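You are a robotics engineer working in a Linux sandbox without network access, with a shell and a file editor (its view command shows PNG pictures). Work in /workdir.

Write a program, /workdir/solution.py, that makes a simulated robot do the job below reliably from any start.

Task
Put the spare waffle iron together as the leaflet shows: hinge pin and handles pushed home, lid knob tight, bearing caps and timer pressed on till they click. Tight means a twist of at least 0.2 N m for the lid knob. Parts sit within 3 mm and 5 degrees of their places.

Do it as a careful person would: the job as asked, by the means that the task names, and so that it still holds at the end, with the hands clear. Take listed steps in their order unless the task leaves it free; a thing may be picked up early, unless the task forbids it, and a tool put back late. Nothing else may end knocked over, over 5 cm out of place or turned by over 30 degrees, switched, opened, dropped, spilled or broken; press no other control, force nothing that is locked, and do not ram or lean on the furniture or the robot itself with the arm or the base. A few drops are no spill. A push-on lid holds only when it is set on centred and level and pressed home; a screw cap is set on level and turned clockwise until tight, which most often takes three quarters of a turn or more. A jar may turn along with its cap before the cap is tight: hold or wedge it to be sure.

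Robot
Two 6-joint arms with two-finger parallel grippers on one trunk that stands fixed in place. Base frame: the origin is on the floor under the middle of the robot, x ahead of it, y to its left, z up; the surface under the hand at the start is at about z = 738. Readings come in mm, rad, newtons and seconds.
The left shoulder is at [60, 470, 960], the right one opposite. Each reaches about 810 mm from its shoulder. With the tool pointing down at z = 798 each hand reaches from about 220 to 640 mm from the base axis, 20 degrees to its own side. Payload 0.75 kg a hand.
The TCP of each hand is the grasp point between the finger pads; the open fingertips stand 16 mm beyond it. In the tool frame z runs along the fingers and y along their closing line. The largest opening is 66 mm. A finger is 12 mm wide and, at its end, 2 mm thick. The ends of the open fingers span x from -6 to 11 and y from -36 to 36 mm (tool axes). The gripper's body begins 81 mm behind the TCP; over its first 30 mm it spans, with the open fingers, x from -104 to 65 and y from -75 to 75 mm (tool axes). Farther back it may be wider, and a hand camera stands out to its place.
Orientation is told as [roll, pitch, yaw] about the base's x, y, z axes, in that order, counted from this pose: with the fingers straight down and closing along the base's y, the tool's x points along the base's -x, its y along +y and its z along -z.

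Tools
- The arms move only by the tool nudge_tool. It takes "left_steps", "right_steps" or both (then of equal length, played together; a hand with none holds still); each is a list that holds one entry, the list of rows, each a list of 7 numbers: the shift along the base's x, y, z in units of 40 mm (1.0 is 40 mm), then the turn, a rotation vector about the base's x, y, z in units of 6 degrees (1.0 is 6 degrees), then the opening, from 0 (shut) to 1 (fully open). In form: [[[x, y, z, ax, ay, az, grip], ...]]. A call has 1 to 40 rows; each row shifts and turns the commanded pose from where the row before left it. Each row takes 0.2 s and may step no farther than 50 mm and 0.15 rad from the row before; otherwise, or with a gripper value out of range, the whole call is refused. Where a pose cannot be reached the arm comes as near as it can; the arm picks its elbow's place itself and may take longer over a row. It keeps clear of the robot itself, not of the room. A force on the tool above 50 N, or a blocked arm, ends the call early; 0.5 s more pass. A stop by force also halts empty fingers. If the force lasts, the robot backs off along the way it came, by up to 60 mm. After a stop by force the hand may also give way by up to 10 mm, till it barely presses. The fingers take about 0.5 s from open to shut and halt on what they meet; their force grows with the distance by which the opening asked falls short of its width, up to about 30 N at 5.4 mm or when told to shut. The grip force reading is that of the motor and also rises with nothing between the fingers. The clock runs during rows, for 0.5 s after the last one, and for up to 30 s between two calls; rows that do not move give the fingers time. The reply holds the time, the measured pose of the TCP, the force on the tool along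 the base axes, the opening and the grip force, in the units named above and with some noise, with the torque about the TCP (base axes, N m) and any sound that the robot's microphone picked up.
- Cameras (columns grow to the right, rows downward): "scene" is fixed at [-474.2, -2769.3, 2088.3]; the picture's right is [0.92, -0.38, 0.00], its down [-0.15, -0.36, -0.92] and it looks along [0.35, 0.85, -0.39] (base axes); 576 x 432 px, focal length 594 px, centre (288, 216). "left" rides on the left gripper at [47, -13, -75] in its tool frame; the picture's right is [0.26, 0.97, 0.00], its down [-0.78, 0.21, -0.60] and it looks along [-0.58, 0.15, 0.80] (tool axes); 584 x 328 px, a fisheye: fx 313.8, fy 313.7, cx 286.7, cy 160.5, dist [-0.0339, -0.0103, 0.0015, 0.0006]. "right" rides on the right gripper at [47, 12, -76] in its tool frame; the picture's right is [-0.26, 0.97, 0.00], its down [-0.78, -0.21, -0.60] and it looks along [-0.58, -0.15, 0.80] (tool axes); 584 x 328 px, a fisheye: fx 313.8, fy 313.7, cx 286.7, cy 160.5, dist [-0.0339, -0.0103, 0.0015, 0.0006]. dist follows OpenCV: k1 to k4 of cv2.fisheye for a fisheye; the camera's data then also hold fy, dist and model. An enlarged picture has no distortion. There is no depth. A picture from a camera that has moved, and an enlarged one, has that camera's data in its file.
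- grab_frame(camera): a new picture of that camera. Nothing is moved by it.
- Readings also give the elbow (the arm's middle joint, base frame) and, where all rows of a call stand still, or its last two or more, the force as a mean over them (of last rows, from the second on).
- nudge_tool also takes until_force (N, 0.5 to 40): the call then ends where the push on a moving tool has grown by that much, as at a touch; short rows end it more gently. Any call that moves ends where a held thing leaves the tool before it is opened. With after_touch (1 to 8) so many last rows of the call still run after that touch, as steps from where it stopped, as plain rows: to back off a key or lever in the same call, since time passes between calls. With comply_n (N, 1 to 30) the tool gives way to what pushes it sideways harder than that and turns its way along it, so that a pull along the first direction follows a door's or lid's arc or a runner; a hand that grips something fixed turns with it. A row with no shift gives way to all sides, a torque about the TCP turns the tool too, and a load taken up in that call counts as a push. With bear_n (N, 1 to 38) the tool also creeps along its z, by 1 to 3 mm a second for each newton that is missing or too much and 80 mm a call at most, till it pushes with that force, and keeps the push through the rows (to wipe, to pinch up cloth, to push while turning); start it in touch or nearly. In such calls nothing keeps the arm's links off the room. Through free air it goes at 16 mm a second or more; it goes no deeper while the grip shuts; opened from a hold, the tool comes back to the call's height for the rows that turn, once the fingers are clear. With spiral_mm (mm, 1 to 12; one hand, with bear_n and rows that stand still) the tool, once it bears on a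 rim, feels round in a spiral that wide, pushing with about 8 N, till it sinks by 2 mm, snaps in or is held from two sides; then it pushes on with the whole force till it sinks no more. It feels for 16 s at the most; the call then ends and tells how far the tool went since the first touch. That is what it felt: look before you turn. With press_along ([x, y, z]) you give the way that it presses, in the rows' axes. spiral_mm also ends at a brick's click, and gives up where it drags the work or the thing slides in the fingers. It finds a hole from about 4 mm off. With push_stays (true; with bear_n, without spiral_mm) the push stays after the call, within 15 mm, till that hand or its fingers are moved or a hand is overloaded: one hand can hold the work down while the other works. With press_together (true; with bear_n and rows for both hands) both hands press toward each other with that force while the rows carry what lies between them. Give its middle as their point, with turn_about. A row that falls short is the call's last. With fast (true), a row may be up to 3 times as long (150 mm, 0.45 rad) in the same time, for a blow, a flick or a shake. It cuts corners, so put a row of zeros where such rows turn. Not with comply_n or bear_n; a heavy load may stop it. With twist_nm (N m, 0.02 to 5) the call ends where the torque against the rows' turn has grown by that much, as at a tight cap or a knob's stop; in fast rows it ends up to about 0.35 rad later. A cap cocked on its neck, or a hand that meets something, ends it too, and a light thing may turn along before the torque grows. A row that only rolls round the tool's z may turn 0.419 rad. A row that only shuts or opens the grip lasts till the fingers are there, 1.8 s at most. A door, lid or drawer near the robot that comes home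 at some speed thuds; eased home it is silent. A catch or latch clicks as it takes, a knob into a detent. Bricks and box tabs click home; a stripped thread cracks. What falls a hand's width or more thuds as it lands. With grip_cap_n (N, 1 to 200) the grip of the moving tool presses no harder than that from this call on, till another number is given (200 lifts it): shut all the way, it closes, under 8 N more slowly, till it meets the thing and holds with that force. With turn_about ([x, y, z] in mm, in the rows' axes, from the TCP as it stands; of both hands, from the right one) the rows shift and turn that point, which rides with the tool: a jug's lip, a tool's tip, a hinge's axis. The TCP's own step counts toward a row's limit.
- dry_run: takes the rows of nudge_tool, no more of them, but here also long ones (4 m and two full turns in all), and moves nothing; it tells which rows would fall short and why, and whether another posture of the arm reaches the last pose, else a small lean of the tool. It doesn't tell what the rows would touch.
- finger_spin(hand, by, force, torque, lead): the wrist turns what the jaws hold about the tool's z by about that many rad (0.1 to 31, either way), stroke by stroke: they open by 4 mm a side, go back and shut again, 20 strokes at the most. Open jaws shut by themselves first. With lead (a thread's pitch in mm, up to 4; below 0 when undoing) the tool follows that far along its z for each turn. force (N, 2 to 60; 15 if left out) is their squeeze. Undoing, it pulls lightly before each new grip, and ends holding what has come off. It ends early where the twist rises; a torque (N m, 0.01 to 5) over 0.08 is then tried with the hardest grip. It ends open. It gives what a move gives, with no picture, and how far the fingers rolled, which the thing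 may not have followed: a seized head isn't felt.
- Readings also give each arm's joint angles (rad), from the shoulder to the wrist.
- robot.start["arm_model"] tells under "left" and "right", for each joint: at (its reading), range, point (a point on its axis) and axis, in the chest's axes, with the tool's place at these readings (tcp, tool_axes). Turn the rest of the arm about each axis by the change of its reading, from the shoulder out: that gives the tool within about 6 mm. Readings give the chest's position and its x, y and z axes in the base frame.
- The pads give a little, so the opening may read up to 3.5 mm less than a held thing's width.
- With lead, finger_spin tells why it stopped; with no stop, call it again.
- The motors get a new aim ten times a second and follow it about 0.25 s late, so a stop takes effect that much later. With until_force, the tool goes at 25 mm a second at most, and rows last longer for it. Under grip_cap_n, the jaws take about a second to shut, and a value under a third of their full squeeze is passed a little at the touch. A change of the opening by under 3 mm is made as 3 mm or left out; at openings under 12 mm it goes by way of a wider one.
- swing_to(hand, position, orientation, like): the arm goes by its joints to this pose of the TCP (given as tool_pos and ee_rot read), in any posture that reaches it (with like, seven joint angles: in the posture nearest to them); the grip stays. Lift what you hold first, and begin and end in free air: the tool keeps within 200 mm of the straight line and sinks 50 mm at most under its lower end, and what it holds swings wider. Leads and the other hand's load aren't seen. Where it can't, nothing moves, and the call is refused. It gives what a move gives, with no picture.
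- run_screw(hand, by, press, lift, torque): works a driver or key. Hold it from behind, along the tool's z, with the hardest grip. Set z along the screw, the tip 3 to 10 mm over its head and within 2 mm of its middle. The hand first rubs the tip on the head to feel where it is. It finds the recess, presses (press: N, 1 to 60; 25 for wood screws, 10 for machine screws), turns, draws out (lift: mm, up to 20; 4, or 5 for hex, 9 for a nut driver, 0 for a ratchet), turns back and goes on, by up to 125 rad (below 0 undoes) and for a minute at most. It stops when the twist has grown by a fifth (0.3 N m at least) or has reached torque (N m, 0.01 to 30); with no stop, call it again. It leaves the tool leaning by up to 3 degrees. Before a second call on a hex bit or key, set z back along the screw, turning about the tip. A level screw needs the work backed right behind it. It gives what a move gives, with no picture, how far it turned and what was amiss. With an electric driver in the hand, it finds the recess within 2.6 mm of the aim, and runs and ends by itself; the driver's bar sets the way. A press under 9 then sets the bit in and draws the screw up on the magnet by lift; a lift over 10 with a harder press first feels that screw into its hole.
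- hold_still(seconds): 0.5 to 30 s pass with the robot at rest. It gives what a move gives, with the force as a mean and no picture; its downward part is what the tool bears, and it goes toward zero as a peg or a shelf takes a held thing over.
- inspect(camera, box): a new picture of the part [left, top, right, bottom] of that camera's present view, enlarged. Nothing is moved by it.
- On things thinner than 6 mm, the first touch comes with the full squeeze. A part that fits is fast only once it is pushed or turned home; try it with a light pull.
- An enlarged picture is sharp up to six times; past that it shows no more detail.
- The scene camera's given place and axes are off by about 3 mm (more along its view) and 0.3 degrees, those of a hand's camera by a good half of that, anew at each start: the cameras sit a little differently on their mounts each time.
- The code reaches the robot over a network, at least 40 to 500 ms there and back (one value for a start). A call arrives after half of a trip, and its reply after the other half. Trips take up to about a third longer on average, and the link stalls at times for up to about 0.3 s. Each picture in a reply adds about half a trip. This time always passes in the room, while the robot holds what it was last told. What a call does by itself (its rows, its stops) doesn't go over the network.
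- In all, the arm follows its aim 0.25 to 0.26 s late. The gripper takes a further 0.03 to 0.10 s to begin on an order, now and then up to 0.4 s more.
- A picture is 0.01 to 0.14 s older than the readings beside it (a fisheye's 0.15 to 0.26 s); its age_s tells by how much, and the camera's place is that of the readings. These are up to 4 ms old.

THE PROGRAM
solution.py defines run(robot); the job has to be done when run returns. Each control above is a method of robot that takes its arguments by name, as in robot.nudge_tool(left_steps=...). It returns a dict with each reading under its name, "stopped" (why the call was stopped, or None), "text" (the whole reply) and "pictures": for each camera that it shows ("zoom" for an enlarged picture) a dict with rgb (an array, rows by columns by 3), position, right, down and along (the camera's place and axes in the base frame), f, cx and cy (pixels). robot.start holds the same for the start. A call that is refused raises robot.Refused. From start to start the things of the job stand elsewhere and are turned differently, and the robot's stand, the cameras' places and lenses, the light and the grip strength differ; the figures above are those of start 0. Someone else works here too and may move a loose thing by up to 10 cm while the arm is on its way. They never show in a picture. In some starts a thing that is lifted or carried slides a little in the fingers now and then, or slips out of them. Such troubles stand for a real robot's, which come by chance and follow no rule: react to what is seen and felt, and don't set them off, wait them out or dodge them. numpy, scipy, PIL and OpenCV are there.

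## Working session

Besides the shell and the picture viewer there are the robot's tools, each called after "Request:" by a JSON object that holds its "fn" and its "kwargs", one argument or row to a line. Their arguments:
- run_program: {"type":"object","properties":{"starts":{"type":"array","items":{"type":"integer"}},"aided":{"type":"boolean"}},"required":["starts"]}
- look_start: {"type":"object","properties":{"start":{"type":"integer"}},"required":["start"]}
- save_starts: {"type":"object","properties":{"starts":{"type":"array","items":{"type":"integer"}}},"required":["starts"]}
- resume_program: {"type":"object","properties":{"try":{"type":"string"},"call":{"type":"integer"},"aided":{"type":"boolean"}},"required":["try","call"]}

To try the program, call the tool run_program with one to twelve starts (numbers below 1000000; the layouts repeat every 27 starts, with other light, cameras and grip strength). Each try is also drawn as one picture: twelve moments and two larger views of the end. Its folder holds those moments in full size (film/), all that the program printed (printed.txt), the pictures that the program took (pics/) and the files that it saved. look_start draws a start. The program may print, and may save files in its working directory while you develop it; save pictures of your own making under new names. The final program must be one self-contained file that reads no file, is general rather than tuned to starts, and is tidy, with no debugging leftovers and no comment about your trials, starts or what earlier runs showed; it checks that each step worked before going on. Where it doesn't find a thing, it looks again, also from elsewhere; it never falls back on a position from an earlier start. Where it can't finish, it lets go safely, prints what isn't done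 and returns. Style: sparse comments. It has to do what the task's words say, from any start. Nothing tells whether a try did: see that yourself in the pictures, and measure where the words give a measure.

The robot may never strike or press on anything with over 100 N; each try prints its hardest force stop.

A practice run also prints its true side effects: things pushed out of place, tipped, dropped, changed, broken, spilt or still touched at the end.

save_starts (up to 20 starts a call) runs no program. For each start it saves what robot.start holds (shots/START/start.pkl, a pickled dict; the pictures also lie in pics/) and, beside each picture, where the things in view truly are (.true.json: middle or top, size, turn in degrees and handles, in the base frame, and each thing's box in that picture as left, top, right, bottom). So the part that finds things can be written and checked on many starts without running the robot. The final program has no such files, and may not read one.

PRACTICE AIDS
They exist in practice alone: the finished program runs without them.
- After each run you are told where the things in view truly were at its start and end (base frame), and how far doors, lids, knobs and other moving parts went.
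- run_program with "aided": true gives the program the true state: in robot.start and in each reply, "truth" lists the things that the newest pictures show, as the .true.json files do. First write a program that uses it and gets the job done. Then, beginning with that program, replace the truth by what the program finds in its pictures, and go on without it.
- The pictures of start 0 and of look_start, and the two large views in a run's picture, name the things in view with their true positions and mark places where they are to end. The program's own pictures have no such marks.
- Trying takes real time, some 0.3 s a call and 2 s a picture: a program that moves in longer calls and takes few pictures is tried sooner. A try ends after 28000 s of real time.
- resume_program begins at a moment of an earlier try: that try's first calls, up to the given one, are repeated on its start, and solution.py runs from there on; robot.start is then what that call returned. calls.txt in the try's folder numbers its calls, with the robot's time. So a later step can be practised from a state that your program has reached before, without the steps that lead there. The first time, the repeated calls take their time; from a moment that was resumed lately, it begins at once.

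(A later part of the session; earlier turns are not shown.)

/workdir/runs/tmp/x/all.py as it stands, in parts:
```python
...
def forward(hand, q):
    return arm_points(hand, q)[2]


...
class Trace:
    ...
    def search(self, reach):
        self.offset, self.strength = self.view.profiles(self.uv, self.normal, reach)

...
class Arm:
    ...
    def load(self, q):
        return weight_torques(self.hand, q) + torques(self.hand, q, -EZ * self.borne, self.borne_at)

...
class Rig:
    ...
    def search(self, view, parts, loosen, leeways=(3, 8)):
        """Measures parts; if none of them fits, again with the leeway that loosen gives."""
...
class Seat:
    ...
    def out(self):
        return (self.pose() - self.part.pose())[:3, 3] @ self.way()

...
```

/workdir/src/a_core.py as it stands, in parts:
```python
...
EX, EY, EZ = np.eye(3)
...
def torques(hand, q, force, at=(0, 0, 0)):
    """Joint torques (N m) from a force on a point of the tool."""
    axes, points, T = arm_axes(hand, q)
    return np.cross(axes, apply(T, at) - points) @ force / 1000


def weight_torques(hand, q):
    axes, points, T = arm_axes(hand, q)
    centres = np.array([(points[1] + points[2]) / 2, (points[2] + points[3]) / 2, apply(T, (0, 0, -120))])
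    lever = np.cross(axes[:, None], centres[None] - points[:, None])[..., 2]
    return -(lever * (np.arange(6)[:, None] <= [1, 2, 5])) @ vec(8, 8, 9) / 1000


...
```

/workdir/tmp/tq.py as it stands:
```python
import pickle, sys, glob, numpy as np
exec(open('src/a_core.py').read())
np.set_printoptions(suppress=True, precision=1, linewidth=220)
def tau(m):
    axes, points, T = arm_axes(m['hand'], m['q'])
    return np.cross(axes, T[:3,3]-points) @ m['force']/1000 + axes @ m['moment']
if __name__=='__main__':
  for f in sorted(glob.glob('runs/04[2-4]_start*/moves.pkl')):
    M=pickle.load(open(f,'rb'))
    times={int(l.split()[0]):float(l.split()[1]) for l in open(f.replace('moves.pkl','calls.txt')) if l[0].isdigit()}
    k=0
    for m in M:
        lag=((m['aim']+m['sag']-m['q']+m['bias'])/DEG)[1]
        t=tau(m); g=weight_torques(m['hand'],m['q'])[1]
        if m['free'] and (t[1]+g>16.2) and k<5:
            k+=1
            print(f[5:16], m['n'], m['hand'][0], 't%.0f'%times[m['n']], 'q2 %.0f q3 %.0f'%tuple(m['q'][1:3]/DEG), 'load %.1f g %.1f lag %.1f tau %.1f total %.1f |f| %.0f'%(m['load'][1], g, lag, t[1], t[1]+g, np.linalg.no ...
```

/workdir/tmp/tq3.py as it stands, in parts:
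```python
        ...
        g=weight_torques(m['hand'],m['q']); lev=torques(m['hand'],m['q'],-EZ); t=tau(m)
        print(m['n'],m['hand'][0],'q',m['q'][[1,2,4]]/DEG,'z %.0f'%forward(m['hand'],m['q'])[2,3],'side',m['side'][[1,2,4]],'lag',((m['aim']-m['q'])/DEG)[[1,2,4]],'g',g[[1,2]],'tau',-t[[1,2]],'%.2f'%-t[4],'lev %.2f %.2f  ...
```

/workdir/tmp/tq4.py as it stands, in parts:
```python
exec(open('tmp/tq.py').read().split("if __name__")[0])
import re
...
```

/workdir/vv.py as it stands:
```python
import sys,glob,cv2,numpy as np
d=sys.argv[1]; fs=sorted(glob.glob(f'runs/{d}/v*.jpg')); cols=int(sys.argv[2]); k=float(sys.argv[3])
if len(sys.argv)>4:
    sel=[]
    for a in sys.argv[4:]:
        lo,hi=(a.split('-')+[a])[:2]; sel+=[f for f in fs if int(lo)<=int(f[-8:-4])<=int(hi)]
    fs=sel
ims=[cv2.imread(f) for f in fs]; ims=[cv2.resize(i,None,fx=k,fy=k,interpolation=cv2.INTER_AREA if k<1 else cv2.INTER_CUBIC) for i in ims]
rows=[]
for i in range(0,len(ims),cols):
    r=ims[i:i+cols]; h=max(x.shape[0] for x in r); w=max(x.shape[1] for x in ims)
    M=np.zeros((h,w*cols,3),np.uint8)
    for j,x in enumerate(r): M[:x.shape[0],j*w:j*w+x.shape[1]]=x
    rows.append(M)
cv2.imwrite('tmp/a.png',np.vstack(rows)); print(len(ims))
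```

Request:
{"fn": "run_program", "kwargs": {
  "starts": [9,19,1,10],
  "aided": true
}}

```text
start 9: the program ran to its end; ended at 363 s after 143 calls; force stops 0; side effects: none; picture: runs/045_start9/film.png
truly, at the start (base frame, mm): waffle iron frame middle [596.0, -82.0, 788.0], turned -95.0 degrees; drip pan middle [670.0, -544.0, 752.0], turned 143.0 degrees; bearing block middle [257.0, -110.0, 756.0], turned 9.0 degrees; bearing block middle [425.0, -63.0, 756.0], turned 155.0 degrees; iron housing middle [377.0, 347.0, 761.0], turned -95.0 degrees; eared waffle grid middle [678.0, 252.0, 749.0], turned -89.0 degrees; bossed waffle grid middle [710.0, 470.0, 765.0], turned -9.0 degrees; iron lid middle [346.0, -464.0, 759.0], turned -94.0 degrees; hinge pin middle [262.0, -194.0, 746.0], turned 176.0 degrees; iron handle middle [640.0, -313.0, 746.0], turned 177.0 degrees; iron handle middle [532.0, -351.0, 746.0], turned 145.0 degrees; bearing cap middle [320.0, -166.0, 754.0], turned 28.0 degrees; bearing cap middle [409.0, 8.0, 754.0], turned 26.0 degrees; lid knob middle [346.0, -43.0, 747.0], turned 52.0 degrees; clip-on timer middle [424.0, -198.0, 746.0], turned 148.0 degrees
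truly, at the end (base frame, mm): waffle iron frame middle [596.0, -82.0, 788.0], turned -95.0 degrees; drip pan middle [609.0, -512.0, 752.0], turned 143.0 degrees; bearing block middle [425.0, -63.0, 756.0], turned 155.0 degrees; iron housing middle [377.0, 347.0, 761.0], turned -95.0 degrees; eared waffle grid middle [678.0, 252.0, 749.0], turned -89.0 degrees; bossed waffle grid middle [717.0, 440.0, 765.0], turned -6.0 degrees; iron lid middle [346.0, -463.0, 759.0], turned -94.0 degrees; iron handle middle [640.0, -313.0, 746.0], turned 177.0 degrees; iron handle middle [532.0, -351.0, 746.0], turned 145.0 degrees; bearing cap middle [320.0, -166.0, 754.0], turned 28.0 degrees; bearing cap middle [409.0, 8.0, 754.0], turned 26.0 degrees; lid knob middle [346.0, -43.0, 747.0], turned 52.0 degrees; clip-on timer middle [424.0, -198.0, 746.0], turned 148.0 degrees
truly, parts that move: high chair tray turns from 0 (shut) to 95 (open) degrees: -0 at the start, -0 to -0 on the way, -0 at the end

start 19: the program ran to its end; ended at 368 s after 148 calls; force stops 0; side effects: none; picture: runs/045_start19/film.png
truly, at the start (base frame, mm): waffle iron frame middle [680.0, -195.0, 796.0], turned -86.0 degrees; drip pan middle [760.0, -642.0, 760.0], turned -115.0 degrees; bearing block middle [437.0, -152.0, 764.0], turned 159.0 degrees; bearing block middle [476.0, -312.0, 764.0], turned 89.0 degrees; iron housing middle [407.0, 137.0, 769.0], turned -84.0 degrees; eared waffle grid middle [665.0, 93.0, 757.0], turned -88.0 degrees; bossed waffle grid middle [733.0, 333.0, 773.0], turned -69.0 degrees; iron lid middle [480.0, -598.0, 767.0], turned -89.0 degrees; hinge pin middle [645.0, -455.0, 754.0], turned -28.0 degrees; iron handle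 middle [548.0, -303.0, 754.0], turned -95.0 degrees; iron handle middle [509.0, -215.0, 754.0], turned -153.0 degrees; bearing cap middle [531.0, -126.0, 762.0], turned 4.0 degrees; bearing cap middle [405.0, -277.0, 762.0], turned 162.0 degrees; lid knob middle [486.0, -363.0, 755.0], turned -97.0 degrees; clip-on timer middle [755.0, -457.0, 754.0], turned -169.0 degrees
truly, at the end (base frame, mm): waffle iron frame middle [680.0, -195.0, 796.0], turned -86.0 degrees; drip pan middle [758.0, -646.0, 760.0], turned -116.0 degrees; bearing block middle [476.0, -312.0, 764.0], turned 89.0 degrees; iron housing middle [407.0, 137.0, 769.0], turned -84.0 degrees; eared waffle grid middle [664.0, 89.0, 757.0], turned -88.0 degrees; bossed waffle grid middle [688.0, 258.0, 782.0], turned -64.0 degrees; iron lid middle [480.0, -598.0, 767.0], turned -88.0 degrees; hinge pin middle [645.0, -455.0, 754.0], turned -28.0 degrees; iron handle middle [548.0, -303.0, 754.0], turned -95.0 degrees; iron handle middle [509.0, -215.0, 754.0], turned -153.0 degrees; bearing cap middle [531.0, -126.0, 762.0], turned 4.0 degrees; bearing cap middle [405.0, -277.0, 762.0], turned 162.0 degrees; lid knob middle [486.0, -363.0, 755.0], turned -97.0 degrees; clip-on timer middle [755.0, -457.0, 754.0], turned -169.0 degrees
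truly, parts that move: high chair tray turns from 0 (shut) to 95 (open) degrees: -0 at the start, -0 to -0 on the way, -0 at the end

start 1: the program ran to its end; ended at 222 s after 86 calls; force stops 0; side effects: none; picture: runs/045_start1/film.png
truly, at the start (base frame, mm): waffle iron frame middle [635.0, -116.0, 795.0], turned -85.0 degrees; drip pan middle [701.0, -568.0, 759.0], turned 25.0 degrees; bearing block middle [434.0, -18.0, 763.0], turned -117.0 degrees; bearing block middle [462.0, -115.0, 763.0], turned -97.0 degrees; iron housing middle [371.0, 271.0, 767.0], turned -84.0 degrees; eared waffle grid middle [628.0, 184.0, 755.0], turned -86.0 degrees; bossed waffle grid middle [669.0, 393.0, 772.0], turned -89.0 degrees; iron lid middle [447.0, -562.0, 766.0], turned -86.0 degrees; hinge pin middle [456.0, -183.0, 753.0], turned -80.0 degrees; iron handle middle [457.0, -282.0, 753.0], turned -134.0 degrees; iron handle middle [742.0, -358.0, 753.0], turned 100.0 degrees; bearing cap middle [363.0, -200.0, 761.0], turned -23.0 degrees; bearing cap middle [391.0, -82.0, 761.0], turned -168.0 degrees; lid knob middle [329.0, -304.0, 753.0], turned 129.0 degrees; clip-on timer middle [313.0, -25.0, 753.0], turned -69.0 degrees
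truly, at the end (base frame, mm): waffle iron frame middle [635.0, -116.0, 795.0], turned -85.0 degrees; drip pan middle [701.0, -568.0, 759.0], turned 25.0 degrees; bearing block middle [434.0, -18.0, 763.0], turned -117.0 degrees; bearing block middle [462.0, -115.0, 763.0], turned -97.0 degrees; iron housing middle [371.0, 271.0, 767.0], turned -84.0 degrees; eared waffle grid middle [628.0, 184.0, 755.0], turned -86.0 degrees; bossed waffle grid middle [721.0, 457.0, 772.0], turned -92.0 degrees; iron lid middle [446.0, -565.0, 766.0], turned -87.0 degrees; hinge pin middle [456.0, -183.0, 753.0], turned -80.0 degrees; iron handle middle [457.0, -282.0, 753.0], turned -134.0 degrees; iron handle middle [742.0, -358.0, 753.0], turned 100.0 degrees; bearing cap middle [363.0, -200.0, 761.0], turned -23.0 degrees; bearing cap middle [391.0, -82.0, 761.0], turned -168.0 degrees; lid knob middle [329.0, -304.0, 753.0], turned 129.0 degrees; clip-on timer middle [313.0, -25.0, 753.0], turned -69.0 degrees
truly, parts that move: high chair tray turns from 0 (shut) to 95 (open) degrees: -0 at the start, -0 to -0 on the way, -0 at the end

start 10: the program ran to its end; ended at 60 s after 30 calls; force stops 0; side effects: none; picture: runs/045_start10/film.png
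truly, at the start (base frame, mm): waffle iron frame middle [622.0, -116.0, 789.0], turned -88.0 degrees; drip pan middle [774.0, -517.0, 753.0], turned 148.0 degrees; bearing block middle [470.0, -53.0, 757.0], turned 140.0 degrees; bearing block middle [434.0, -305.0, 757.0], turned 9.0 degrees; iron housing middle [382.0, 286.0, 762.0], turned -93.0 degrees; eared waffle grid middle [629.0, 202.0, 750.0], turned -88.0 degrees; bossed waffle grid middle [672.0, 433.0, 766.0], turned 49.0 degrees; iron lid middle [403.0, -538.0, 760.0], turned -89.0 degrees; hinge pin middle [323.0, -221.0, 747.0], turned -42.0 degrees; iron handle middle [453.0, -241.0, 747.0], turned -151.0 degrees; iron handle middle [548.0, -366.0, 747.0], turned 121.0 degrees; bearing cap middle [337.0, -303.0, 755.0], turned -121.0 degrees; bearing cap middle [409.0, -48.0, 755.0], turned -20.0 degrees; lid knob middle [315.0, -43.0, 748.0], turned 18.0 degrees; clip-on timer middle [459.0, -153.0, 747.0], turned -95.0 degrees
truly, at the end (base frame, mm): waffle iron frame middle [622.0, -116.0, 789.0], turned -88.0 degrees; drip pan middle [774.0, -517.0, 753.0], turned 148.0 degrees; bearing block middle [470.0, -53.0, 757.0], turned 140.0 degrees; bearing block middle [434.0, -305.0, 757.0], turned 9.0 degrees; iron housing middle [382.0, 286.0, 762.0], turned -93.0 degrees; eared waffle grid middle [629.0, 202.0, 750.0], turned -88.0 degrees; bossed waffle grid middle [672.0, 433.0, 766.0], turned 49.0 degrees; iron lid middle [403.0, -538.0, 760.0], turned -89.0 degrees; hinge pin middle [323.0, -221.0, 747.0], turned -42.0 degrees; iron handle middle [453.0, -241.0, 747.0], turned -151.0 degrees; iron handle middle [548.0, -366.0, 747.0], turned 121.0 degrees; bearing cap middle [337.0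, -303.0, 755.0], turned -121.0 degrees; bearing cap middle [409.0, -48.0, 755.0], turned -20.0 degrees; lid knob middle [315.0, -43.0, 748.0], turned 18.0 degrees; clip-on timer middle [459.0, -153.0, 747.0], turned -95.0 degrees
```

```bash
cd /workdir; for s in 9 19 1 10; do echo == $s; grep -E "^(slid|lifted|W |high|out|held|down|== take|Trouble|.*Error|   !!)" runs/045_start$s/out.txt | cut -c1-120 | awk 'NR<=46' | grep -v "out 5[246]"; tail -2 runs/045_start$s/out.txt | cut -c1-150; done
```

```text
== 9
slid c39 r 557 z 35.3 g 8.3 lev 0.56 lag2 -2.0 lag3 0.4 q2 40.8 f [15.1 -0.7 -0.4]
lifted c40 r 557 z 59.1 g 8.2 lev 0.56 lag2 -3.5 lag3 -0.7 q2 37.6 f [ 10.6  -1.2 -18. ]
lifted c41 r 558 z 109.7 g 8.0 lev 0.56 lag2 -3.6 lag3 -0.9 q2 32.1 f [  2.4  -0.4 -17.5]
W up   c43 r 491 z 211.9 g 6.4 lev 0.49 lag2 -2.9 lag3 -1.4 q2 11.5 f [  3.4  -0.4 -16.2]
W down c44 r 491 z 170.8 g 6.5 lev 0.49 lag2 -0.7 lag3 -0.5 q2 15.1 f [ 1.4  0.2 -1.2]
W up   c45 r 491 z 206.9 g 6.4 lev 0.49 lag2 -2.7 lag3 -1.8 q2 12.1 f [  3.1  -0.3 -16.8]
W down c46 r 492 z 169.5 g 6.6 lev 0.49 lag2 -0.9 lag3 -0.3 q2 15.6 f [ 1.2 -0.3 -1.4]
high c47 r 500 z 212.3 g 6.6 lev 0.50 lag2 -2.8 lag3 -1.5 q2 13.3 f [  3.   -0.2 -16.4]
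out 580 True c51 r 580 z 215.5 g 8.2 lev 0.58 lag2 -1.2 lag3 -1.3 q2 27.7 f [-17.7   1.1  -9.3]
out 600 True c52 r 601 z 215.4 g 8.6 lev 0.60 lag2 -1.2 lag3 -1.4 q2 31.7 f [-19.5   1.8  -9.1]
out 620 True c53 r 620 z 215.2 g 8.9 lev 0.62 lag2 -1.2 lag3 -1.6 q2 36.1 f [-21.8   1.6  -9.8]
out 640 True c54 r 640 z 215.7 g 9.3 lev 0.64 lag2 -1.3 lag3 -1.3 q2 41.4 f [-24.5   1.8 -10.1]
out 660 True c55 r 660 z 214.2 g 9.8 lev 0.66 lag2 -1.7 lag3 -0.8 q2 48.0 f [-28.5   2.1 -11.6]
held c56 r 660 z 215.1 g 9.8 lev 0.66 lag2 -1.5 lag3 -1.0 q2 47.8 f [-29.3   2.1 -11.4]
held c57 r 660 z 215.2 g 9.8 lev 0.66 lag2 -1.5 lag3 -1.0 q2 47.9 f [-28.9   2.1 -11.3]
down 200 c58 r 660 z 198.6 g 9.8 lev 0.66 lag2 -2.7 lag3 -0.2 q2 47.8 f [16.4 -1.4 -4.5]
down 185 c59 r 660 z 182.7 g 9.8 lev 0.66 lag2 -1.6 lag3 -0.3 q2 48.1 f [ 2.7 -0.7 -1.7]
down 170 c60 r 660 z 171.0 g 9.8 lev 0.66 lag2 -1.2 lag3 -0.8 q2 48.1 f [ 2.5 -0.1 -2. ]
down 160 c61 r 660 z 160.4 g 9.8 lev 0.66 lag2 -0.9 lag3 -1.0 q2 48.6 f [ 2.2 -0.2 -1.5]
down 150 c62 r 660 z 148.2 g 9.8 lev 0.66 lag2 -1.1 lag3 -0.7 q2 49.6 f [ 1.9 -0.2 -1.8]
down 100 c63 r 659 z 97.1 g 9.9 lev 0.66 lag2 -1.3 lag3 -0.6 q2 52.9 f [-0.6  0.2 -2. ]
down 50 c64 r 659 z 48.5 g 9.9 lev 0.66 lag2 -1.3 lag3 -0.6 q2 57.4 f [-1.9  0.3 -2. ]
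== take lid right c78 r 287 tilt 0 slant 0
lifted c87 r 286 z 81.8 g 4.6 lev 0.29 lag2 -1.5 lag3 -1.0 q2 7.9 f [ -0.1   0.5 -12.9]
W up   c88 r 287 z 141.8 g 4.2 lev 0.29 lag2 -1.6 lag3 -0.9 q2 -1.0 f [  1.6   0.  -12.3]
W down c89 r 287 z 98.3 g 4.5 lev 0.29 lag2 -0.2 lag3 -0.2 q2 5.2 f [1.4 0.2 1.7]
W up   c90 r 286 z 141.2 g 4.2 lev 0.29 lag2 -1.6 lag3 -0.8 q2 -0.9 f [  1.    0.1 -12.5]
W down c91 r 286 z 96.9 g 4.5 lev 0.29 lag2 -0.5 lag3 0.2 q2 5.6 f [ 1.5 -0.1  1.6]
W up   c106 r 282 z 163.6 g 4.0 lev 0.28 lag2 -1.1 lag3 -0.8 q2 -4.8 f [ 0.8  0.3 -7.4]
W down c107 r 284 z 120.5 g 4.2 lev 0.29 lag2 -0.2 lag3 0.3 q2 1.1 f [1.5 0.3 5.1]
W up   c108 r 280 z 162.0 g 3.9 lev 0.28 lag2 -1.1 lag3 -0.8 q2 -5.0 f [ 0.2  0.6 -7.4]
W down c109 r 284 z 120.2 g 4.2 lev 0.28 lag2 -0.2 lag3 0.2 q2 1.0 f [1.7 0.7 5. ]
== take drip pan right c109 r 577 tilt 10 slant 0
lifted c122 r 514 z 66.2 g 8.3 lev 0.51 lag2 -2.3 lag3 -0.7 q2 38.1 f [ 0.8  0.1 -8.5]
W up   c123 r 515 z 128.7 g 8.1 lev 0.51 lag2 -1.9 lag3 -1.3 q2 32.1 f [ 1.6 -0.6 -8. ]
W down c124 r 515 z 83.5 g 8.2 lev 0.51 lag2 -0.2 lag3 -0.3 q2 36.4 f [ 2.2 -0.7  3.8]
W up   c125 r 514 z 124.9 g 8.1 lev 0.51 lag2 -1.9 lag3 -1.3 q2 32.5 f [ 1.3 -0.7 -8.4]
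W down c126 r 515 z 81.6 g 8.2 lev 0.51 lag2 -0.4 lag3 -0.1 q2 36.7 f [ 2.1 -0.3  3.5]
W up   c140 r 495 z 137.8 g 7.8 lev 0.49 lag2 -2.0 lag3 -0.7 q2 29.0 f [ 0.8 -0.4 -7.2]
W down c141 r 498 z 98.6 g 7.9 lev 0.50 lag2 -0.2 lag3 -0.3 q2 32.2 f [ 1.6 -0.6  4.5]
W up   c142 r 496 z 138.1 g 7.8 lev 0.50 lag2 -1.7 lag3 -1.2 q2 28.6 f [ 1.  -0.3 -7.4]
W down c143 r 498 z 97.3 g 7.9 lev 0.50 lag2 -0.2 lag3 -0.2 q2 32.5 f [ 2.  -0.2  4.4]
W up   c142 r 496 z 138.1 g 7.8 lev 0.50 lag2 -1.7 lag3 -1.2 q2 28.6 f [ 1.  -0.3 -7.4]
W down c143 r 498 z 97.3 g 7.9 lev 0.50 lag2 -0.2 lag3 -0.2 q2 32.5 f [ 2.  -0.2  4.4]
== 19
slid c38 r 557 z 35.8 g 8.2 lev 0.56 lag2 -2.0 lag3 0.1 q2 39.0 f [13.5 -4.1 -5.4]
lifted c39 r 556 z 63.2 g 8.1 lev 0.56 lag2 -3.1 lag3 -1.3 q2 35.4 f [  2.4  -0.6 -16.4]
lifted c40 r 556 z 111.8 g 7.9 lev 0.56 lag2 -3.2 lag3 -1.3 q2 30.0 f [  2.7  -1.5 -16.4]
W up   c42 r 489 z 211.6 g 6.3 lev 0.49 lag2 -2.7 lag3 -1.4 q2 10.2 f [  2.9  -1.3 -15.3]
W down c43 r 491 z 169.1 g 6.5 lev 0.49 lag2 -0.8 lag3 -0.4 q2 13.8 f [ 1.2 -0.6 -0.6]
W up   c44 r 490 z 209.4 g 6.3 lev 0.49 lag2 -2.6 lag3 -1.7 q2 10.3 f [  3.1  -1.2 -15.3]
W down c45 r 491 z 169.0 g 6.5 lev 0.49 lag2 -0.8 lag3 -0.4 q2 13.9 f [ 0.8 -0.6 -1. ]
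high c46 r 500 z 213.4 g 6.5 lev 0.50 lag2 -2.7 lag3 -1.5 q2 12.0 f [  3.1  -1.8 -15.3]
out 580 True c50 r 580 z 214.8 g 8.1 lev 0.58 lag2 -0.9 lag3 -1.6 q2 26.6 f [-16.1   5.8  -8.8]
out 600 True c51 r 600 z 216.0 g 8.5 lev 0.60 lag2 -1.0 lag3 -1.3 q2 30.6 f [-17.5   6.3  -9.1]
out 620 True c52 r 620 z 215.1 g 8.9 lev 0.62 lag2 -0.9 lag3 -1.7 q2 35.0 f [-19.3   6.9  -9. ]
out 640 True c53 r 640 z 213.9 g 9.3 lev 0.64 lag2 -1.0 lag3 -2.0 q2 40.2 f [-21.2   8.2  -9.9]
out 660 True c54 r 659 z 217.2 g 9.7 lev 0.66 lag2 -0.5 lag3 -2.7 q2 46.1 f [-24.6   9.4 -10.7]
held c55 r 659 z 217.2 g 9.7 lev 0.66 lag2 -0.5 lag3 -2.7 q2 46.1 f [-25.4   9.6 -10.9]
held c56 r 659 z 217.2 g 9.7 lev 0.66 lag2 -0.5 lag3 -2.7 q2 46.1 f [-24.9   9.5 -10.8]
down 200 c57 r 660 z 198.4 g 9.8 lev 0.66 lag2 -1.3 lag3 -0.4 q2 47.4 f [ 1.6 -0.9 -0.8]
down 185 c58 r 660 z 177.9 g 9.8 lev 0.66 lag2 -3.8 lag3 -0.3 q2 47.5 f [ 30.7 -11.1  -6.8]
down 170 c59 r 659 z 164.7 g 9.7 lev 0.66 lag2 -4.0 lag3 -0.6 q2 47.5 f [ 34.3 -12.9  -8.7]
down 160 c60 r 659 z 157.2 g 9.7 lev 0.66 lag2 -3.2 lag3 -1.1 q2 47.5 f [ 27.4 -10.1  -7.8]
down 150 c61 r 659 z 151.6 g 9.7 lev 0.66 lag2 -1.2 lag3 -1.7 q2 47.4 f [ 0.7 -0.3 -4.7]
down 100 c62 r 661 z 104.3 g 9.8 lev 0.66 lag2 -1.2 lag3 -0.4 q2 51.2 f [ 1.1 -0.2 -1.2]
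down 50 c63 r 660 z 53.8 g 9.9 lev 0.66 lag2 -0.6 lag3 -1.1 q2 54.9 f [-1.8  0.8  0.7]
== take lid right c78 r 435 tilt 0 slant 0
lifted c87 r 434 z 81.2 g 7.1 lev 0.43 lag2 -2.2 lag3 -1.3 q2 26.5 f [  1.1  -0.2 -13.8]
W up   c88 r 434 z 139.6 g 6.9 lev 0.43 lag2 -2.4 lag3 -1.4 q2 20.9 f [  2.4  -0.6 -13.6]
W down c89 r 436 z 98.2 g 7.1 lev 0.44 lag2 -0.7 lag3 -0.2 q2 24.9 f [ 1.7 -0.5 -0.4]
W up   c90 r 432 z 140.1 g 6.9 lev 0.43 lag2 -2.2 lag3 -1.4 q2 20.6 f [  1.9  -0.3 -13.2]
W down c91 r 436 z 97.7 g 7.1 lev 0.44 lag2 -0.7 lag3 -0.1 q2 25.0 f [ 1.9 -0.4  0.1]
W up   c106 r 429 z 161.4 g 6.7 lev 0.43 lag2 -1.3 lag3 -1.4 q2 18.1 f [ 1.  -0.6 -7.2]
W down c107 r 431 z 116.6 g 6.9 lev 0.43 lag2 -0.1 lag3 -0.2 q2 22.3 f [ 1.3 -0.7  4.2]
W up   c108 r 428 z 157.8 g 6.8 lev 0.43 lag2 -1.6 lag3 -0.9 q2 18.5 f [ 0.8 -0.1 -6.9]
W down c109 r 429 z 116.5 g 6.9 lev 0.43 lag2 0.1 lag3 -0.4 q2 21.9 f [ 2.  -0.8  4.6]
== take drip pan right c109 r 705 tilt 40 slant 0
lifted c123 r 707 z 51.2 g 10.3 lev 0.71 lag2 -2.6 lag3 -1.1 q2 61.8 f [ 15.9  -5.6 -10.1]
W up   c124 r 709 z 115.6 g 10.2 lev 0.71 lag2 -2.6 lag3 -1.3 q2 56.4 f [ 2.8 -0.8 -9.1]
W down c125 r 708 z 67.1 g 10.3 lev 0.71 lag2 -0.5 lag3 -0.7 q2 60.3 f [-6.1  1.9  3. ]
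W up   c126 r 708 z 113.9 g 10.2 lev 0.71 lag2 -2.3 lag3 -1.7 q2 56.1 f [ 2.8 -0.7 -8.8]
W down c127 r 707 z 67.2 g 10.2 lev 0.71 lag2 0.0 lag3 -1.5 q2 59.9 f [ 1.5 -0.8  2.8]
W up   c145 r 664 z 109.2 g 9.6 lev 0.67 lag2 -2.2 lag3 -1.1 q2 48.1 f [ 2.  -0.3 -7.4]
W down c146 r 667 z 70.8 g 9.7 lev 0.67 lag2 -0.1 lag3 -0.7 q2 51.6 f [ 2.8 -0.7  4.2]
W up   c147 r 665 z 106.0 g 9.6 lev 0.67 lag2 -2.0 lag3 -1.7 q2 48.2 f [ 1.8 -0.6 -7.4]
W down c148 r 665 z 68.2 g 9.7 lev 0.67 lag2 -0.3 lag3 -0.4 q2 51.9 f [-0.6 -0.4  4. ]
W up   c147 r 665 z 106.0 g 9.6 lev 0.67 lag2 -2.0 lag3 -1.7 q2 48.2 f [ 1.8 -0.6 -7.4]
W down c148 r 665 z 68.2 g 9.7 lev 0.67 lag2 -0.3 lag3 -0.4 q2 51.9 f [-0.6 -0.4  4. ]
== 1
slid c38 r 514 z 34.6 g 7.6 lev 0.52 lag2 -2.0 lag3 0.1 q2 35.0 f [14.1 -0.8 -8. ]
lifted c39 r 514 z 61.8 g 7.5 lev 0.52 lag2 -2.9 lag3 -1.4 q2 31.5 f [  2.    0.5 -16.2]
lifted c40 r 517 z 113.6 g 7.3 lev 0.52 lag2 -2.9 lag3 -1.6 q2 25.5 f [  1.6  -0.2 -16.8]
W up   c42 r 491 z 211.1 g 6.5 lev 0.49 lag2 -2.6 lag3 -1.6 q2 12.5 f [  2.6  -0.2 -15.8]
W down c43 r 493 z 169.4 g 6.7 lev 0.49 lag2 -0.8 lag3 -0.4 q2 16.0 f [ 1.6 -0.4 -0.5]
W up   c44 r 491 z 208.4 g 6.5 lev 0.49 lag2 -2.6 lag3 -1.8 q2 12.6 f [  2.4   0.6 -15.6]
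W down c45 r 493 z 169.6 g 6.7 lev 0.49 lag2 -0.8 lag3 -0.3 q2 16.1 f [ 1.3  0.6 -0.8]
high c46 r 499 z 212.1 g 6.7 lev 0.50 lag2 -2.8 lag3 -1.5 q2 14.0 f [  2.4   0.2 -15.8]
out 580 True c50 r 580 z 215.2 g 8.3 lev 0.58 lag2 -0.8 lag3 -2.1 q2 28.7 f [-18.8  -0.3  -9.2]
out 600 True c51 r 600 z 215.5 g 8.7 lev 0.60 lag2 -0.8 lag3 -2.1 q2 33.1 f [-20.9  -0.4  -9.4]
out 620 True c52 r 620 z 213.8 g 9.1 lev 0.62 lag2 -0.9 lag3 -2.4 q2 37.9 f [-23.   -0.4 -10. ]
out 640 True c53 r 639 z 215.7 g 9.5 lev 0.64 lag2 -0.8 lag3 -2.5 q2 43.5 f [-26.5  -0.2 -10.9]
out 660 True c54 r 659 z 214.6 g 9.9 lev 0.66 lag2 -1.0 lag3 -2.3 q2 51.6 f [-30.2  -0.3 -11.7]
held c55 r 660 z 214.2 g 9.9 lev 0.66 lag2 -1.0 lag3 -2.2 q2 51.6 f [-30.9  -0.5 -11.8]
held c56 r 660 z 215.0 g 9.9 lev 0.66 lag2 -1.0 lag3 -2.1 q2 51.6 f [-30.3  -0.5 -11.7]
down 200 c57 r 660 z 202.5 g 9.9 lev 0.66 lag2 -3.2 lag3 -0.7 q2 51.0 f [30.5  0.9 -3.6]
down 185 c58 r 660 z 185.2 g 9.9 lev 0.66 lag2 -3.1 lag3 -0.9 q2 50.7 f [29.2  0.7 -4.9]
down 170 c59 r 659 z 165.5 g 9.9 lev 0.66 lag2 -0.8 lag3 -1.9 q2 50.8 f [ 3.8  0.  -1.4]
down 160 c60 r 658 z 156.2 g 9.9 lev 0.66 lag2 -1.2 lag3 -1.1 q2 51.6 f [-9.8 -0.4 -3.7]
down 150 c61 r 661 z 153.2 g 9.9 lev 0.66 lag2 -1.6 lag3 -1.0 q2 51.3 f [ 8.6  0.3 -3. ]
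down 100 c62 r 660 z 99.6 g 10.0 lev 0.66 lag2 -1.0 lag3 -1.1 q2 54.3 f [ 2.9  0.2 -1.3]
down 50 c63 r 661 z 49.5 g 10.0 lev 0.66 lag2 -1.2 lag3 -0.7 q2 58.7 f [ 1.9  0.4 -1.7]
== take lid right c76 r 395 tilt 0 slant 0
lifted c85 r 393 z 79.0 g 6.5 lev 0.39 lag2 -2.2 lag3 -1.2 q2 22.1 f [  1.5  -0.4 -14.6]
   !! call 86 nudge_tool {'stopped': 'stopped in row 10 (right hand): the held thing left the tool; the commanded pose i
    raise Trouble(f"the {arm.held.kind.name} slipped out")
<run_path>.Trouble: the lid slipped out
== 10
IndexError: list index out of range
                                          ~~~~~~~~~~~~~~~~~~^^^
IndexError: list index out of range
```

```bash
cd /workdir; grep -n -E "^(UPPER|FORE|HAND|Q_LOW|Q_HIGH|UPPER, FORE)" src/a_core.py; cat > tmp/tq5.py <<'E'
exec(open('tmp/tq.py').read().split("if __name__")[0])
import re
for f in sorted(glob.glob('runs/044_start*/moves.pkl')):
    M=pickle.load(open(f,'rb'))
    txt=open(f.replace('moves.pkl','out.txt')).read()
    for done in (3,7):
        m=re.search(r'attempt done=%d .* c(\d+) t'%done,txt); e=re.search(r'attempt done=%d .* c(\d+) t'%(done+1),txt)
        if not(m and e): continue
        B={}
        for x in M:
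            if int(m[1])<x['n']<int(e[1]) and x['load'][1]-weight_torques(x['hand'],x['q'])[1]>0.2: B.setdefault(x['n'],{})[x['hand']]=x
        B=[b for n,b in sorted(B.items()) if len(b)==2]
        print(f[9:16],done,' | '.join('%5.1f %5.1f'%(b['left']['force'][2],b['right']['force'][2]) for b in B[:4]),' g %.1f %.1f'%tuple(weight_torques(h,B[0][h]['q'])[1] for h in ('left','right')), 'lev %.2f %.2f'%tuple(torques(h,B[0][h]['q'],-EZ)[1] for h in ('left','right')))
E
python tmp/tq5.py; grep -n "take drip" runs/044_start5/out.txt | head -3
```

```text
10:UPPER, UPPER_LEAN, FORE, HAND = 305.94, 0.1974, 300.0, 199.8
11:Q_LOW = np.array([-3.054, -1.815, 0.035, -3.054, -1.832, -3.054])
12:Q_HIGH = np.array([3.054, 1.221, 3.106, 3.054, 2.199, 3.054])
start1/ 3 -12.5 -10.0 |  -7.4  -3.5 |   2.2   1.9 |  -5.3  -2.4  g 6.5 9.3 lev 0.36 0.60
start1/ 7 -13.4  -8.7 |  -7.3  -4.6 |  -0.2   1.9 |  -1.5   2.7  g 5.0 9.7 lev 0.35 0.64
start10 3 -12.7 -10.5 |  -6.9  -3.4 |   0.1   2.1 |   0.2   2.3  g 7.7 9.1 lev 0.44 0.59
start10 7 -10.4  -8.4 |  -4.8  -3.5 |   0.6   4.5 |   1.9   3.7  g 5.0 9.6 lev 0.32 0.64
start12 3 -11.1 -10.0 |  -6.4  -3.3 |   1.6   2.9 |   1.1   3.4  g 6.9 9.0 lev 0.39 0.59
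start12 7 -13.0 -10.0 |  -7.4  -4.6 |   0.9   1.8 |  -3.1   0.3  g 4.9 9.5 lev 0.32 0.63
start17 3  -7.5  -8.6 |  -4.4  -1.7 |   2.3   4.5 |   2.8   4.2  g 8.0 9.0 lev 0.44 0.58
start17 7 -12.3 -11.0 |  -7.3  -4.6 |  -0.1   2.8 |   0.4  -0.9  g 5.9 9.1 lev 0.41 0.59
start19 3 -12.3 -10.1 |  -6.5  -3.4 |   1.0   3.0 |   0.7   4.0  g 7.4 9.1 lev 0.41 0.59
start19 7 -14.4 -10.2 |  -5.5  -5.5 |   1.7   1.0 |   0.6   0.5  g 6.0 9.2 lev 0.41 0.59
start22 3  -8.8  -9.0 |  -3.9  -3.3 |   2.8   4.2 |   1.8   4.0  g 7.4 9.2 lev 0.42 0.60
start22 7 -13.4  -9.9 |  -6.3  -4.8 |   1.3   1.4 |  -1.6   1.2  g 5.0 9.6 lev 0.34 0.65
start6/ 3 -12.5 -10.1 |  -5.6  -3.6 |   0.2   3.0 |   0.8   1.8  g 7.7 9.3 lev 0.42 0.60
start6/ 7 -13.7  -8.7 |  -3.7  -4.9 |   2.0   2.3 |   2.2   0.4  g 5.5 9.4 lev 0.39 0.62
start7/ 3 -11.5  -9.1 |  -6.7  -2.6 |   1.2   3.1 |   1.2   2.7  g 7.6 9.3 lev 0.42 0.57
start7/ 7 -11.4  -9.3 |  -5.8  -5.2 |   1.6   3.3 |   1.7   2.8  g 5.0 9.4 lev 0.33 0.63
start9/ 3 -11.3 -10.2 |  -6.3  -5.3 |   1.9   3.2 |   1.9   3.2  g 8.1 9.6 lev 0.45 0.61
start9/ 7 -16.9  -8.7 |  -5.3  -5.5 |  -0.0   3.2 |   0.3   2.8  g 5.5 9.8 lev 0.40 0.63
482:== take drip pan right c336 r 711 tilt 40 slant 0
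501:== take drip pan right c366 r 719 tilt 50 slant 0
522:== take drip pan right c400 r 721 tilt 50 slant 0
```

```bash
cd /workdir; cat > tmp/slips.py <<'E'
exec(open('tmp/tq.py').read().split("if __name__")[0])
import re,sys
for f in sorted(glob.glob('runs/%s_start*/out.txt'%sys.argv[1])):
    txt=open(f).read()
    try: M=pickle.load(open(f.replace('out.txt','moves.pkl'),'rb')) or []
    except Exception: M=[]
    takes=len(re.findall('== take',txt))
    for m in re.finditer(r"!! call (\d+) nudge_tool \{'stopped': 'stopped in row (\d+) \((\w+) hand\): the held thing left",txt):
        n=int(m[1]); t=re.findall(r'== take ([\w ]+?) (?:left|right) c(\d+)',txt[:m.start()]); a=re.findall(r'attempt done=\d+ (.*) c\d+ t',txt[:m.start()])
        x=[x for x in M if x['n']==n and x['hand']==m[3]]
        print(f[5:16],'takes',takes,'c',n,'row',m[2],m[3],t[-1:],a[-1:],forward(m[3],x[0]['q'])[:3,3].round() if x else '')
E
python tmp/slips.py '0[34]?'
```

```text
037_start0/ takes 19 c 736 row 9 left [('eared grid', '725')] ['eared grid'] [615. 169. 897.]
037_start0/ takes 19 c 784 row 6 left [('eared grid', '763')] ['eared grid'] [586. 165. 810.]
037_start2/ takes 18 c 628 row 3 left [('eared grid', '609')] ['eared grid'] [620. 122. 906.]
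037_start2/ takes 18 c 696 row 7 left [('eared grid', '679')] ['eared grid'] [605. 111. 912.]
037_start2/ takes 18 c 726 row 7 left [('eared grid', '715')] ['eared grid'] [616. 119. 911.]
037_start4/ takes 12 c 448 row 6 left [('bearing block', '386')] ['housing'] [478. 398. 874.]
037_start4/ takes 12 c 451 row 8 right [('bearing block', '386')] ['housing'] [ 363. -101.  927.]
037_start6/ takes 19 c 749 row 9 left [('eared grid', '735')] ['eared grid'] [528.  54. 969.]
037_start6/ takes 19 c 796 row 5 left [('eared grid', '776')] ['eared grid'] [649. 165. 811.]
038_start0/ takes 0 c 108 row 4 left [] [] [499. 206. 824.]
039_start0/ takes 2 c 79 row 4 left [('eared grid', '68')] [] [487. 188. 823.]
039_start0/ takes 2 c 93 row 3 left [('eared grid', '82')] [] [498. 200. 819.]
043_start22 takes 16 c 987 row 25 left [('bossed grid', '944')] ['bossed grid'] 
044_start12 takes 22 c 472 row 7 right [('bearing block', '417')] ['housing'] 
044_start17 takes 20 c 963 row 5 right [('lid', '946')] ['lid'] 
044_start17 takes 20 c 1068 row 20 right [('lid', '1055')] ['lid'] 
044_start22 takes 22 c 107 row 8 left [('housing', '99')] ['table'] 
044_start22 takes 22 c 896 row 7 right [('lid', '888')] ['lid'] 
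045_start1/ takes 1 c 86 row 10 right [('lid', '76')] [] 
```

```bash
cd /workdir; cat tmp/m.py; awk '/== take lid right c946/{p=1} p{print; if(++n>60) exit}' runs/044_start17/out.txt | grep -v " adv " | cut -c1-330 | head -40; python tmp/m.py 044_start17 953 964
```

```text
import pickle, sys, numpy as np
sys.path.insert(0,'.')
exec(open('src/a_core.py').read())
np.set_printoptions(suppress=True, precision=1, linewidth=220)
run, a, b = sys.argv[1], int(sys.argv[2]), int(sys.argv[3])
for m in pickle.load(open(f'runs/{run}/moves.pkl','rb')):
    if a <= m['n'] <= b:
        T = forward(m['hand'], m['q'])
        print(m['n'], m['hand'][0], 'q', m['q']/DEG, 'tcp', T[:3,3], 'r %.0f' % np.linalg.norm((T[:3,3]-shoulder(m['hand']))[:2]), 'lag', (m['aim']+m['sag']-m['q'])/DEG, 'load', m['load'][1:3], 'f', m['force'], 'bias', m['bias'][1:3]/DEG)
== take lid right c946 r 412 tilt 0 slant 0
    v948 r lid           ok  m0.70 n270 s 2.4 d(0.9 -0.1 0.8 | 0.1 0.0 -0.0) err [ 8.02 -3.61  1.59] -0.3
    v948 r handle        ok  m0.84 n 18 s 1.1 d(0.3 -0.4 -0.3 | -0.0 -0.0 0.0) err [10.75 -4.13  1.49] 0.3
    v955 r lid           ok  m0.69 n193 s 0.4 d(0.5 0.5 0.3 | 0.2 -0.0 -0.3) err [ 7.78 -4.15  2.34] -0.7
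   held w23.7 (-0.4 -0.0 -0.3 | 0.2 0.2 0.3)
   !! call 956 nudge_tool {'stopped': 'stopped in row 40 (right hand): the arm was blocked; the commanded pose is now the measured one'}
   !! call 959 nudge_tool {'heard': 'pop, pop'}
    v961 r lid           BAD m0.25 n209 s11.5 d(-3.7 -0.1 3.8 | 0.6 3.5 0.8) err [13.86 12.93 67.32] -3.8
    v961 r lid           BAD m0.30 n198 s14.1 d(-2.1 3.0 7.9 | 5.8 1.0 1.8) err [13.86 12.93 67.32] -3.8
    v961 r lid           ok  m0.72 n181 s 6.8 d(31.9 -3.0 -12.0 | -1.6 -22.3 4.2) err [  7.08 -18.8   56.58] -0.4
    v962 l lid           ok  m0.75 n160 s 2.4 d(-0.5 -0.1 -0.8 | 0.3 -0.2 0.3) err [  7.   -18.86  56.  ] -0.2
    v962 l housing       ok  m0.45 n250 s 0.7 d(-0.1 -0.6 -0.0 | 0.0 -0.0 -0.1) err [ 8.45 -4.68 12.1 ] 0.4
    v962 l frame         ok  m0.74 n170 s 6.7 d(-0.3 1.2 -0.3 | 0.1 0.1 -0.0) err [ 5.88 -2.67  1.39] 0.2
    v962 l bossed grid   BAD m0.26 n147 s19.8 d(-2.0 -0.9 0.1 | 0.0 -0.2 -0.5) err [13.24 -6.06 14.86] 0.0
    v962 l bearing cap   ok  m0.72 n107 s 5.2 d(0.2 -0.1 0.6 | -0.4 -0.1 0.1) err [ 7.87 -1.29  0.3 ] 0.6
    v962 l drip pan      ok  m0.76 n 50 s16.7 d(1.0 0.7 -0.6 | -0.5 -1.2 -0.1) err [ 6.17 -0.36 -0.24] 0.3
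    v962 l eared grid    BAD m0.51 n 67 s33.1 d(-0.3 -2.0 -0.6 | 1.2 0.4 0.0) err [ 8.35 -6.56 13.71] 0.1
   !! call 963 nudge_tool {'stopped': 'stopped in row 5 (right hand): the held thing left the tool; the commanded pose is now the measured one'}
TROUBLE c963 Trouble('the lid slipped out') | <lambda> do_step fit_lid install line_up make_way travel send send
LOST c963 lid
    v966 r frame         ok  m0.59 n166 s 2.1 d(-1.9 1.3 0.0 | 0.1 0.0 0.2) err [ 6.81 -1.05  1.5 ] 0.4
    v966 r housing       ok  m0.71 n215 s 9.4 d(-0.0 -1.4 0.2 | 0.3 0.0 -0.4) err [ 7.76 -2.04  2.09] 0.4
    v966 r bossed grid   ok  m0.73 n165 s 4.5 d(-0.1 0.9 -0.7 | 0.1 -0.2 -0.3) err [ 8.34 -1.8   1.96] 0.0
    v966 r drip pan      ok  m0.73 n139 s30.2 d(-3.0 -1.4 0.4 | 0.3 0.3 0.0) err [ 6.92  0.58 -0.34] 0.8
    v966 r bearing cap   ok  m0.68 n 77 s 4.7 d(-1.6 -0.6 0.2 | 0.5 -0.4 0.1) err [ 7.27 -2.03  0.6 ] 0.6
    v966 r eared grid    BAD m0.83 n 84 s45.7 d(1.1 -2.8 0.6 | 0.8 0.7 -1.9) err [ 8.6  -2.65  1.72] 1.2
    v966 r bearing cap   ok  m0.64 n 59 s 6.1 d(0.5 0.9 -0.3 | -0.1 0.2 -0.0) err [ 7.62 -0.41  0.29] 0.7
=== look right [ 317. -121.  766.] turn 0 c966 cpu 216 ['lid']
    v968 r housing       ok  m0.63 n165 s 2.2 d(0.7 -0.8 -0.3 | -0.0 -0.0 0.1) err [ 7.78 -2.13  1.95] 0.4
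    v968 r frame         ok  m0.64 n140 s 4.1 d(0.0 1.0 0.3 | 0.1 0.0 0.2) err [ 6.48 -1.8   1.4 ] 0.2
    v968 r drip pan      ok  m0.83 n111 s14.6 d(-2.1 0.3 -0.2 | 0.0 -0.3 -0.6) err [ 6.84 -0.53 -0.56] 0.5
    v968 r eared grid    BAD m0.76 n 80 s37.6 d(1.0 -2.0 0.7 | 0.2 1.7 -1.8) err [ 8.55 -2.93  1.59] 1.2
    v968 r bossed grid   ok  m0.67 n176 s 3.5 d(-0.5 0.5 -0.5 | -0.0 0.2 0.0) err [ 8.11 -1.89  1.86] 0.0
    v968 r handle        ok  m0.86 n 62 s 0.7 d(0.1 -0.5 -0.4 | 0.2 0.2 0.0) err [ 7.16 -1.61  2.2 ] -0.1
    v968 r bearing cap   ok  m0.68 n 40 s 2.4 d(-0.0 0.2 0.0 | 0.1 -0.0 0.2) err [ 7.36 -0.74  0.3 ] 0.9
    v968 r bearing cap   ok  m0.81 n 53 s 4.2 d(0.1 -0.6 -0.1 | 0.2 -0.6 -0.3) err [ 7.53 -2.3   0.32] 0.4
      try v968 lid           r0.57 no   m0.57 n131 s 9.9 tint 1.00 sh[0.5  0.5  1.   0.98] f[0.49 0.69 0.63 0.59] at [ 500. -272.]  true lid 13 mm -1 deg
=== look right [ 400. -560.  743.] turn 0 c968 cpu 218 ['lid']
    v970 r housing       ok  m0.80 n 33 s 8.5 d(0.5 -2.1 -1.3 | -0.1 -0.1 0.1) err [ 7.35 -2.2   1.81] 0.4
    v970 r frame         ok  m0.47 n 51 s 5.0 d(0.8 0.1 -0.7 | -0.0 -0.1 -0.1) err [ 5.96 -2.24  1.24] 0.2
953 r q [ -18.5   27.2  106.2   -3.9   48.2 -114.8] tcp [ 438.9 -607.7  793.8] r 403 lag [ 0.8  0.  -0.8 -0.4  3.4  1.5] load [6.8 2.8] f [ 3.8 -0.3  6.3] bias [0.4 1.2]
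954 r q [ -18.5   23.5  105.7   -4.2   52.6 -114.5] tcp [ 436.5 -608.1  822.1] r 401 lag [ 0.6 -1.2 -2.   0.   3.9  0.8] load [8.8 4.2] f [  1.4  -0.2 -13.2] bias [0.4 1.2]
956 r q [ 43.   19.6  77.4  -7.8  86.2 -39.9] tcp [ 402.9 -187.   988.3] r 445 lag [ 0.7 -0.4 -1.6 -0.1  3.7  0.9] load [9.7 5.5] f [4.4 4.3 3. ] bias [0.4 1.6]
957 l q [ -1.7 -25.8 123.2  -2.9  84.7  -4. ] tcp [ 273.5  486.2 1018.4] r 214 lag [ 1.2 -1.  -1.  -1.   0.7  1.2] load [2.2 3.8] f [ 6.3 -0.5  3.1] bias [ 0.3 -0.2]
959 r q [ 45.5  19.6  72.8  -6.7  89.6 -36.5] tcp [ 392.  -165.2 1011.3] r 451 lag [ 6.8  2.2  1.5  3.5 -1.2  0.5] load [9.8 5.6] f [  9.6 -18.6  18.6] bias [0.4 1.6]
960 l q [ 62.4  -4.8 119.2  -5.6  35.1  18.1] tcp [260.1 112.1 968.4] r 410 lag [ 0.5 -0.  -1.6 -2.7  1.   2.5] load [4.7 3.9] f [-3.8  6.5 -0. ] bias [0.6 1. ]
```

```bash
cd /workdir; rm -f tmp/a.png; python vv.py 044_start17 2 1 955 961 962 966; for x in "10 978" "12 859" "19 1163"; do set -- $x; awk '/== take lid right c'$2'/{p=1} p{print; if(++n>20) exit}' runs/044_start$1/out.txt | grep -E "!!|lid|housing" | cut -c1-170; done; grep "== take lid" runs/044_start1[029]/out.txt;  python tmp/m.py 044_start10 986 992
```

```text
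4
runs/044_start10/out.txt:== take lid knob right c382 r 501 tilt 0 slant 0
runs/044_start10/out.txt:== take lid right c979 r 357 tilt 0 slant 0
runs/044_start10/out.txt:== take lid knob right c1129 r 516 tilt 0 slant 0
runs/044_start12/out.txt:== take lid knob right c152 r 387 tilt 0 slant 0
runs/044_start12/out.txt:== take lid right c858 r 360 tilt 0 slant 0
runs/044_start12/out.txt:== take lid right c933 r 359 tilt 0 slant 0
runs/044_start12/out.txt:== take lid knob right c1041 r 489 tilt 0 slant 0
runs/044_start12/out.txt:== take lid knob right c1052 r 489 tilt 0 slant 0
runs/044_start19/out.txt:== take lid knob right c105 r 448 tilt 0 slant 0
runs/044_start19/out.txt:== take lid right c1157 r 438 tilt 20 slant 0
runs/044_start19/out.txt:== take lid knob right c1270 r 403 tilt 0 slant 0
986 r q [  -9.5   16.5  119.4    0.4   44.9 -100. ] tcp [ 404.3 -526.9  815.4] r 349 lag [ 0.8 -1.3  0.8 -0.8 -0.9  1.3] load [7.6 3.8] f [  1.   -0.3 -14.5] bias [ 0.2 -1.2]
989 r q [ 41.8  18.2  80.9  -0.7  80.6 -49.2] tcp [ 395.6 -173.1  979.2] r 448 lag [ 0.7  0.9 -0.  -0.5 -0.1  0.8] load [9.6 5.6] f [-9.9 -9.2 -8.8] bias [ 0.6 -1.1]
990 l q [ 61.1   4.6 107.6  -4.1  34.   17.6] tcp [295.1  59.9 974.7] r 473 lag [ 0.1 -0.3 -0.1 -0.1  0.1 -0. ] load [5.8 4. ] f [ 5.9 -9.5 -0.3] bias [-0.   0.1]
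```

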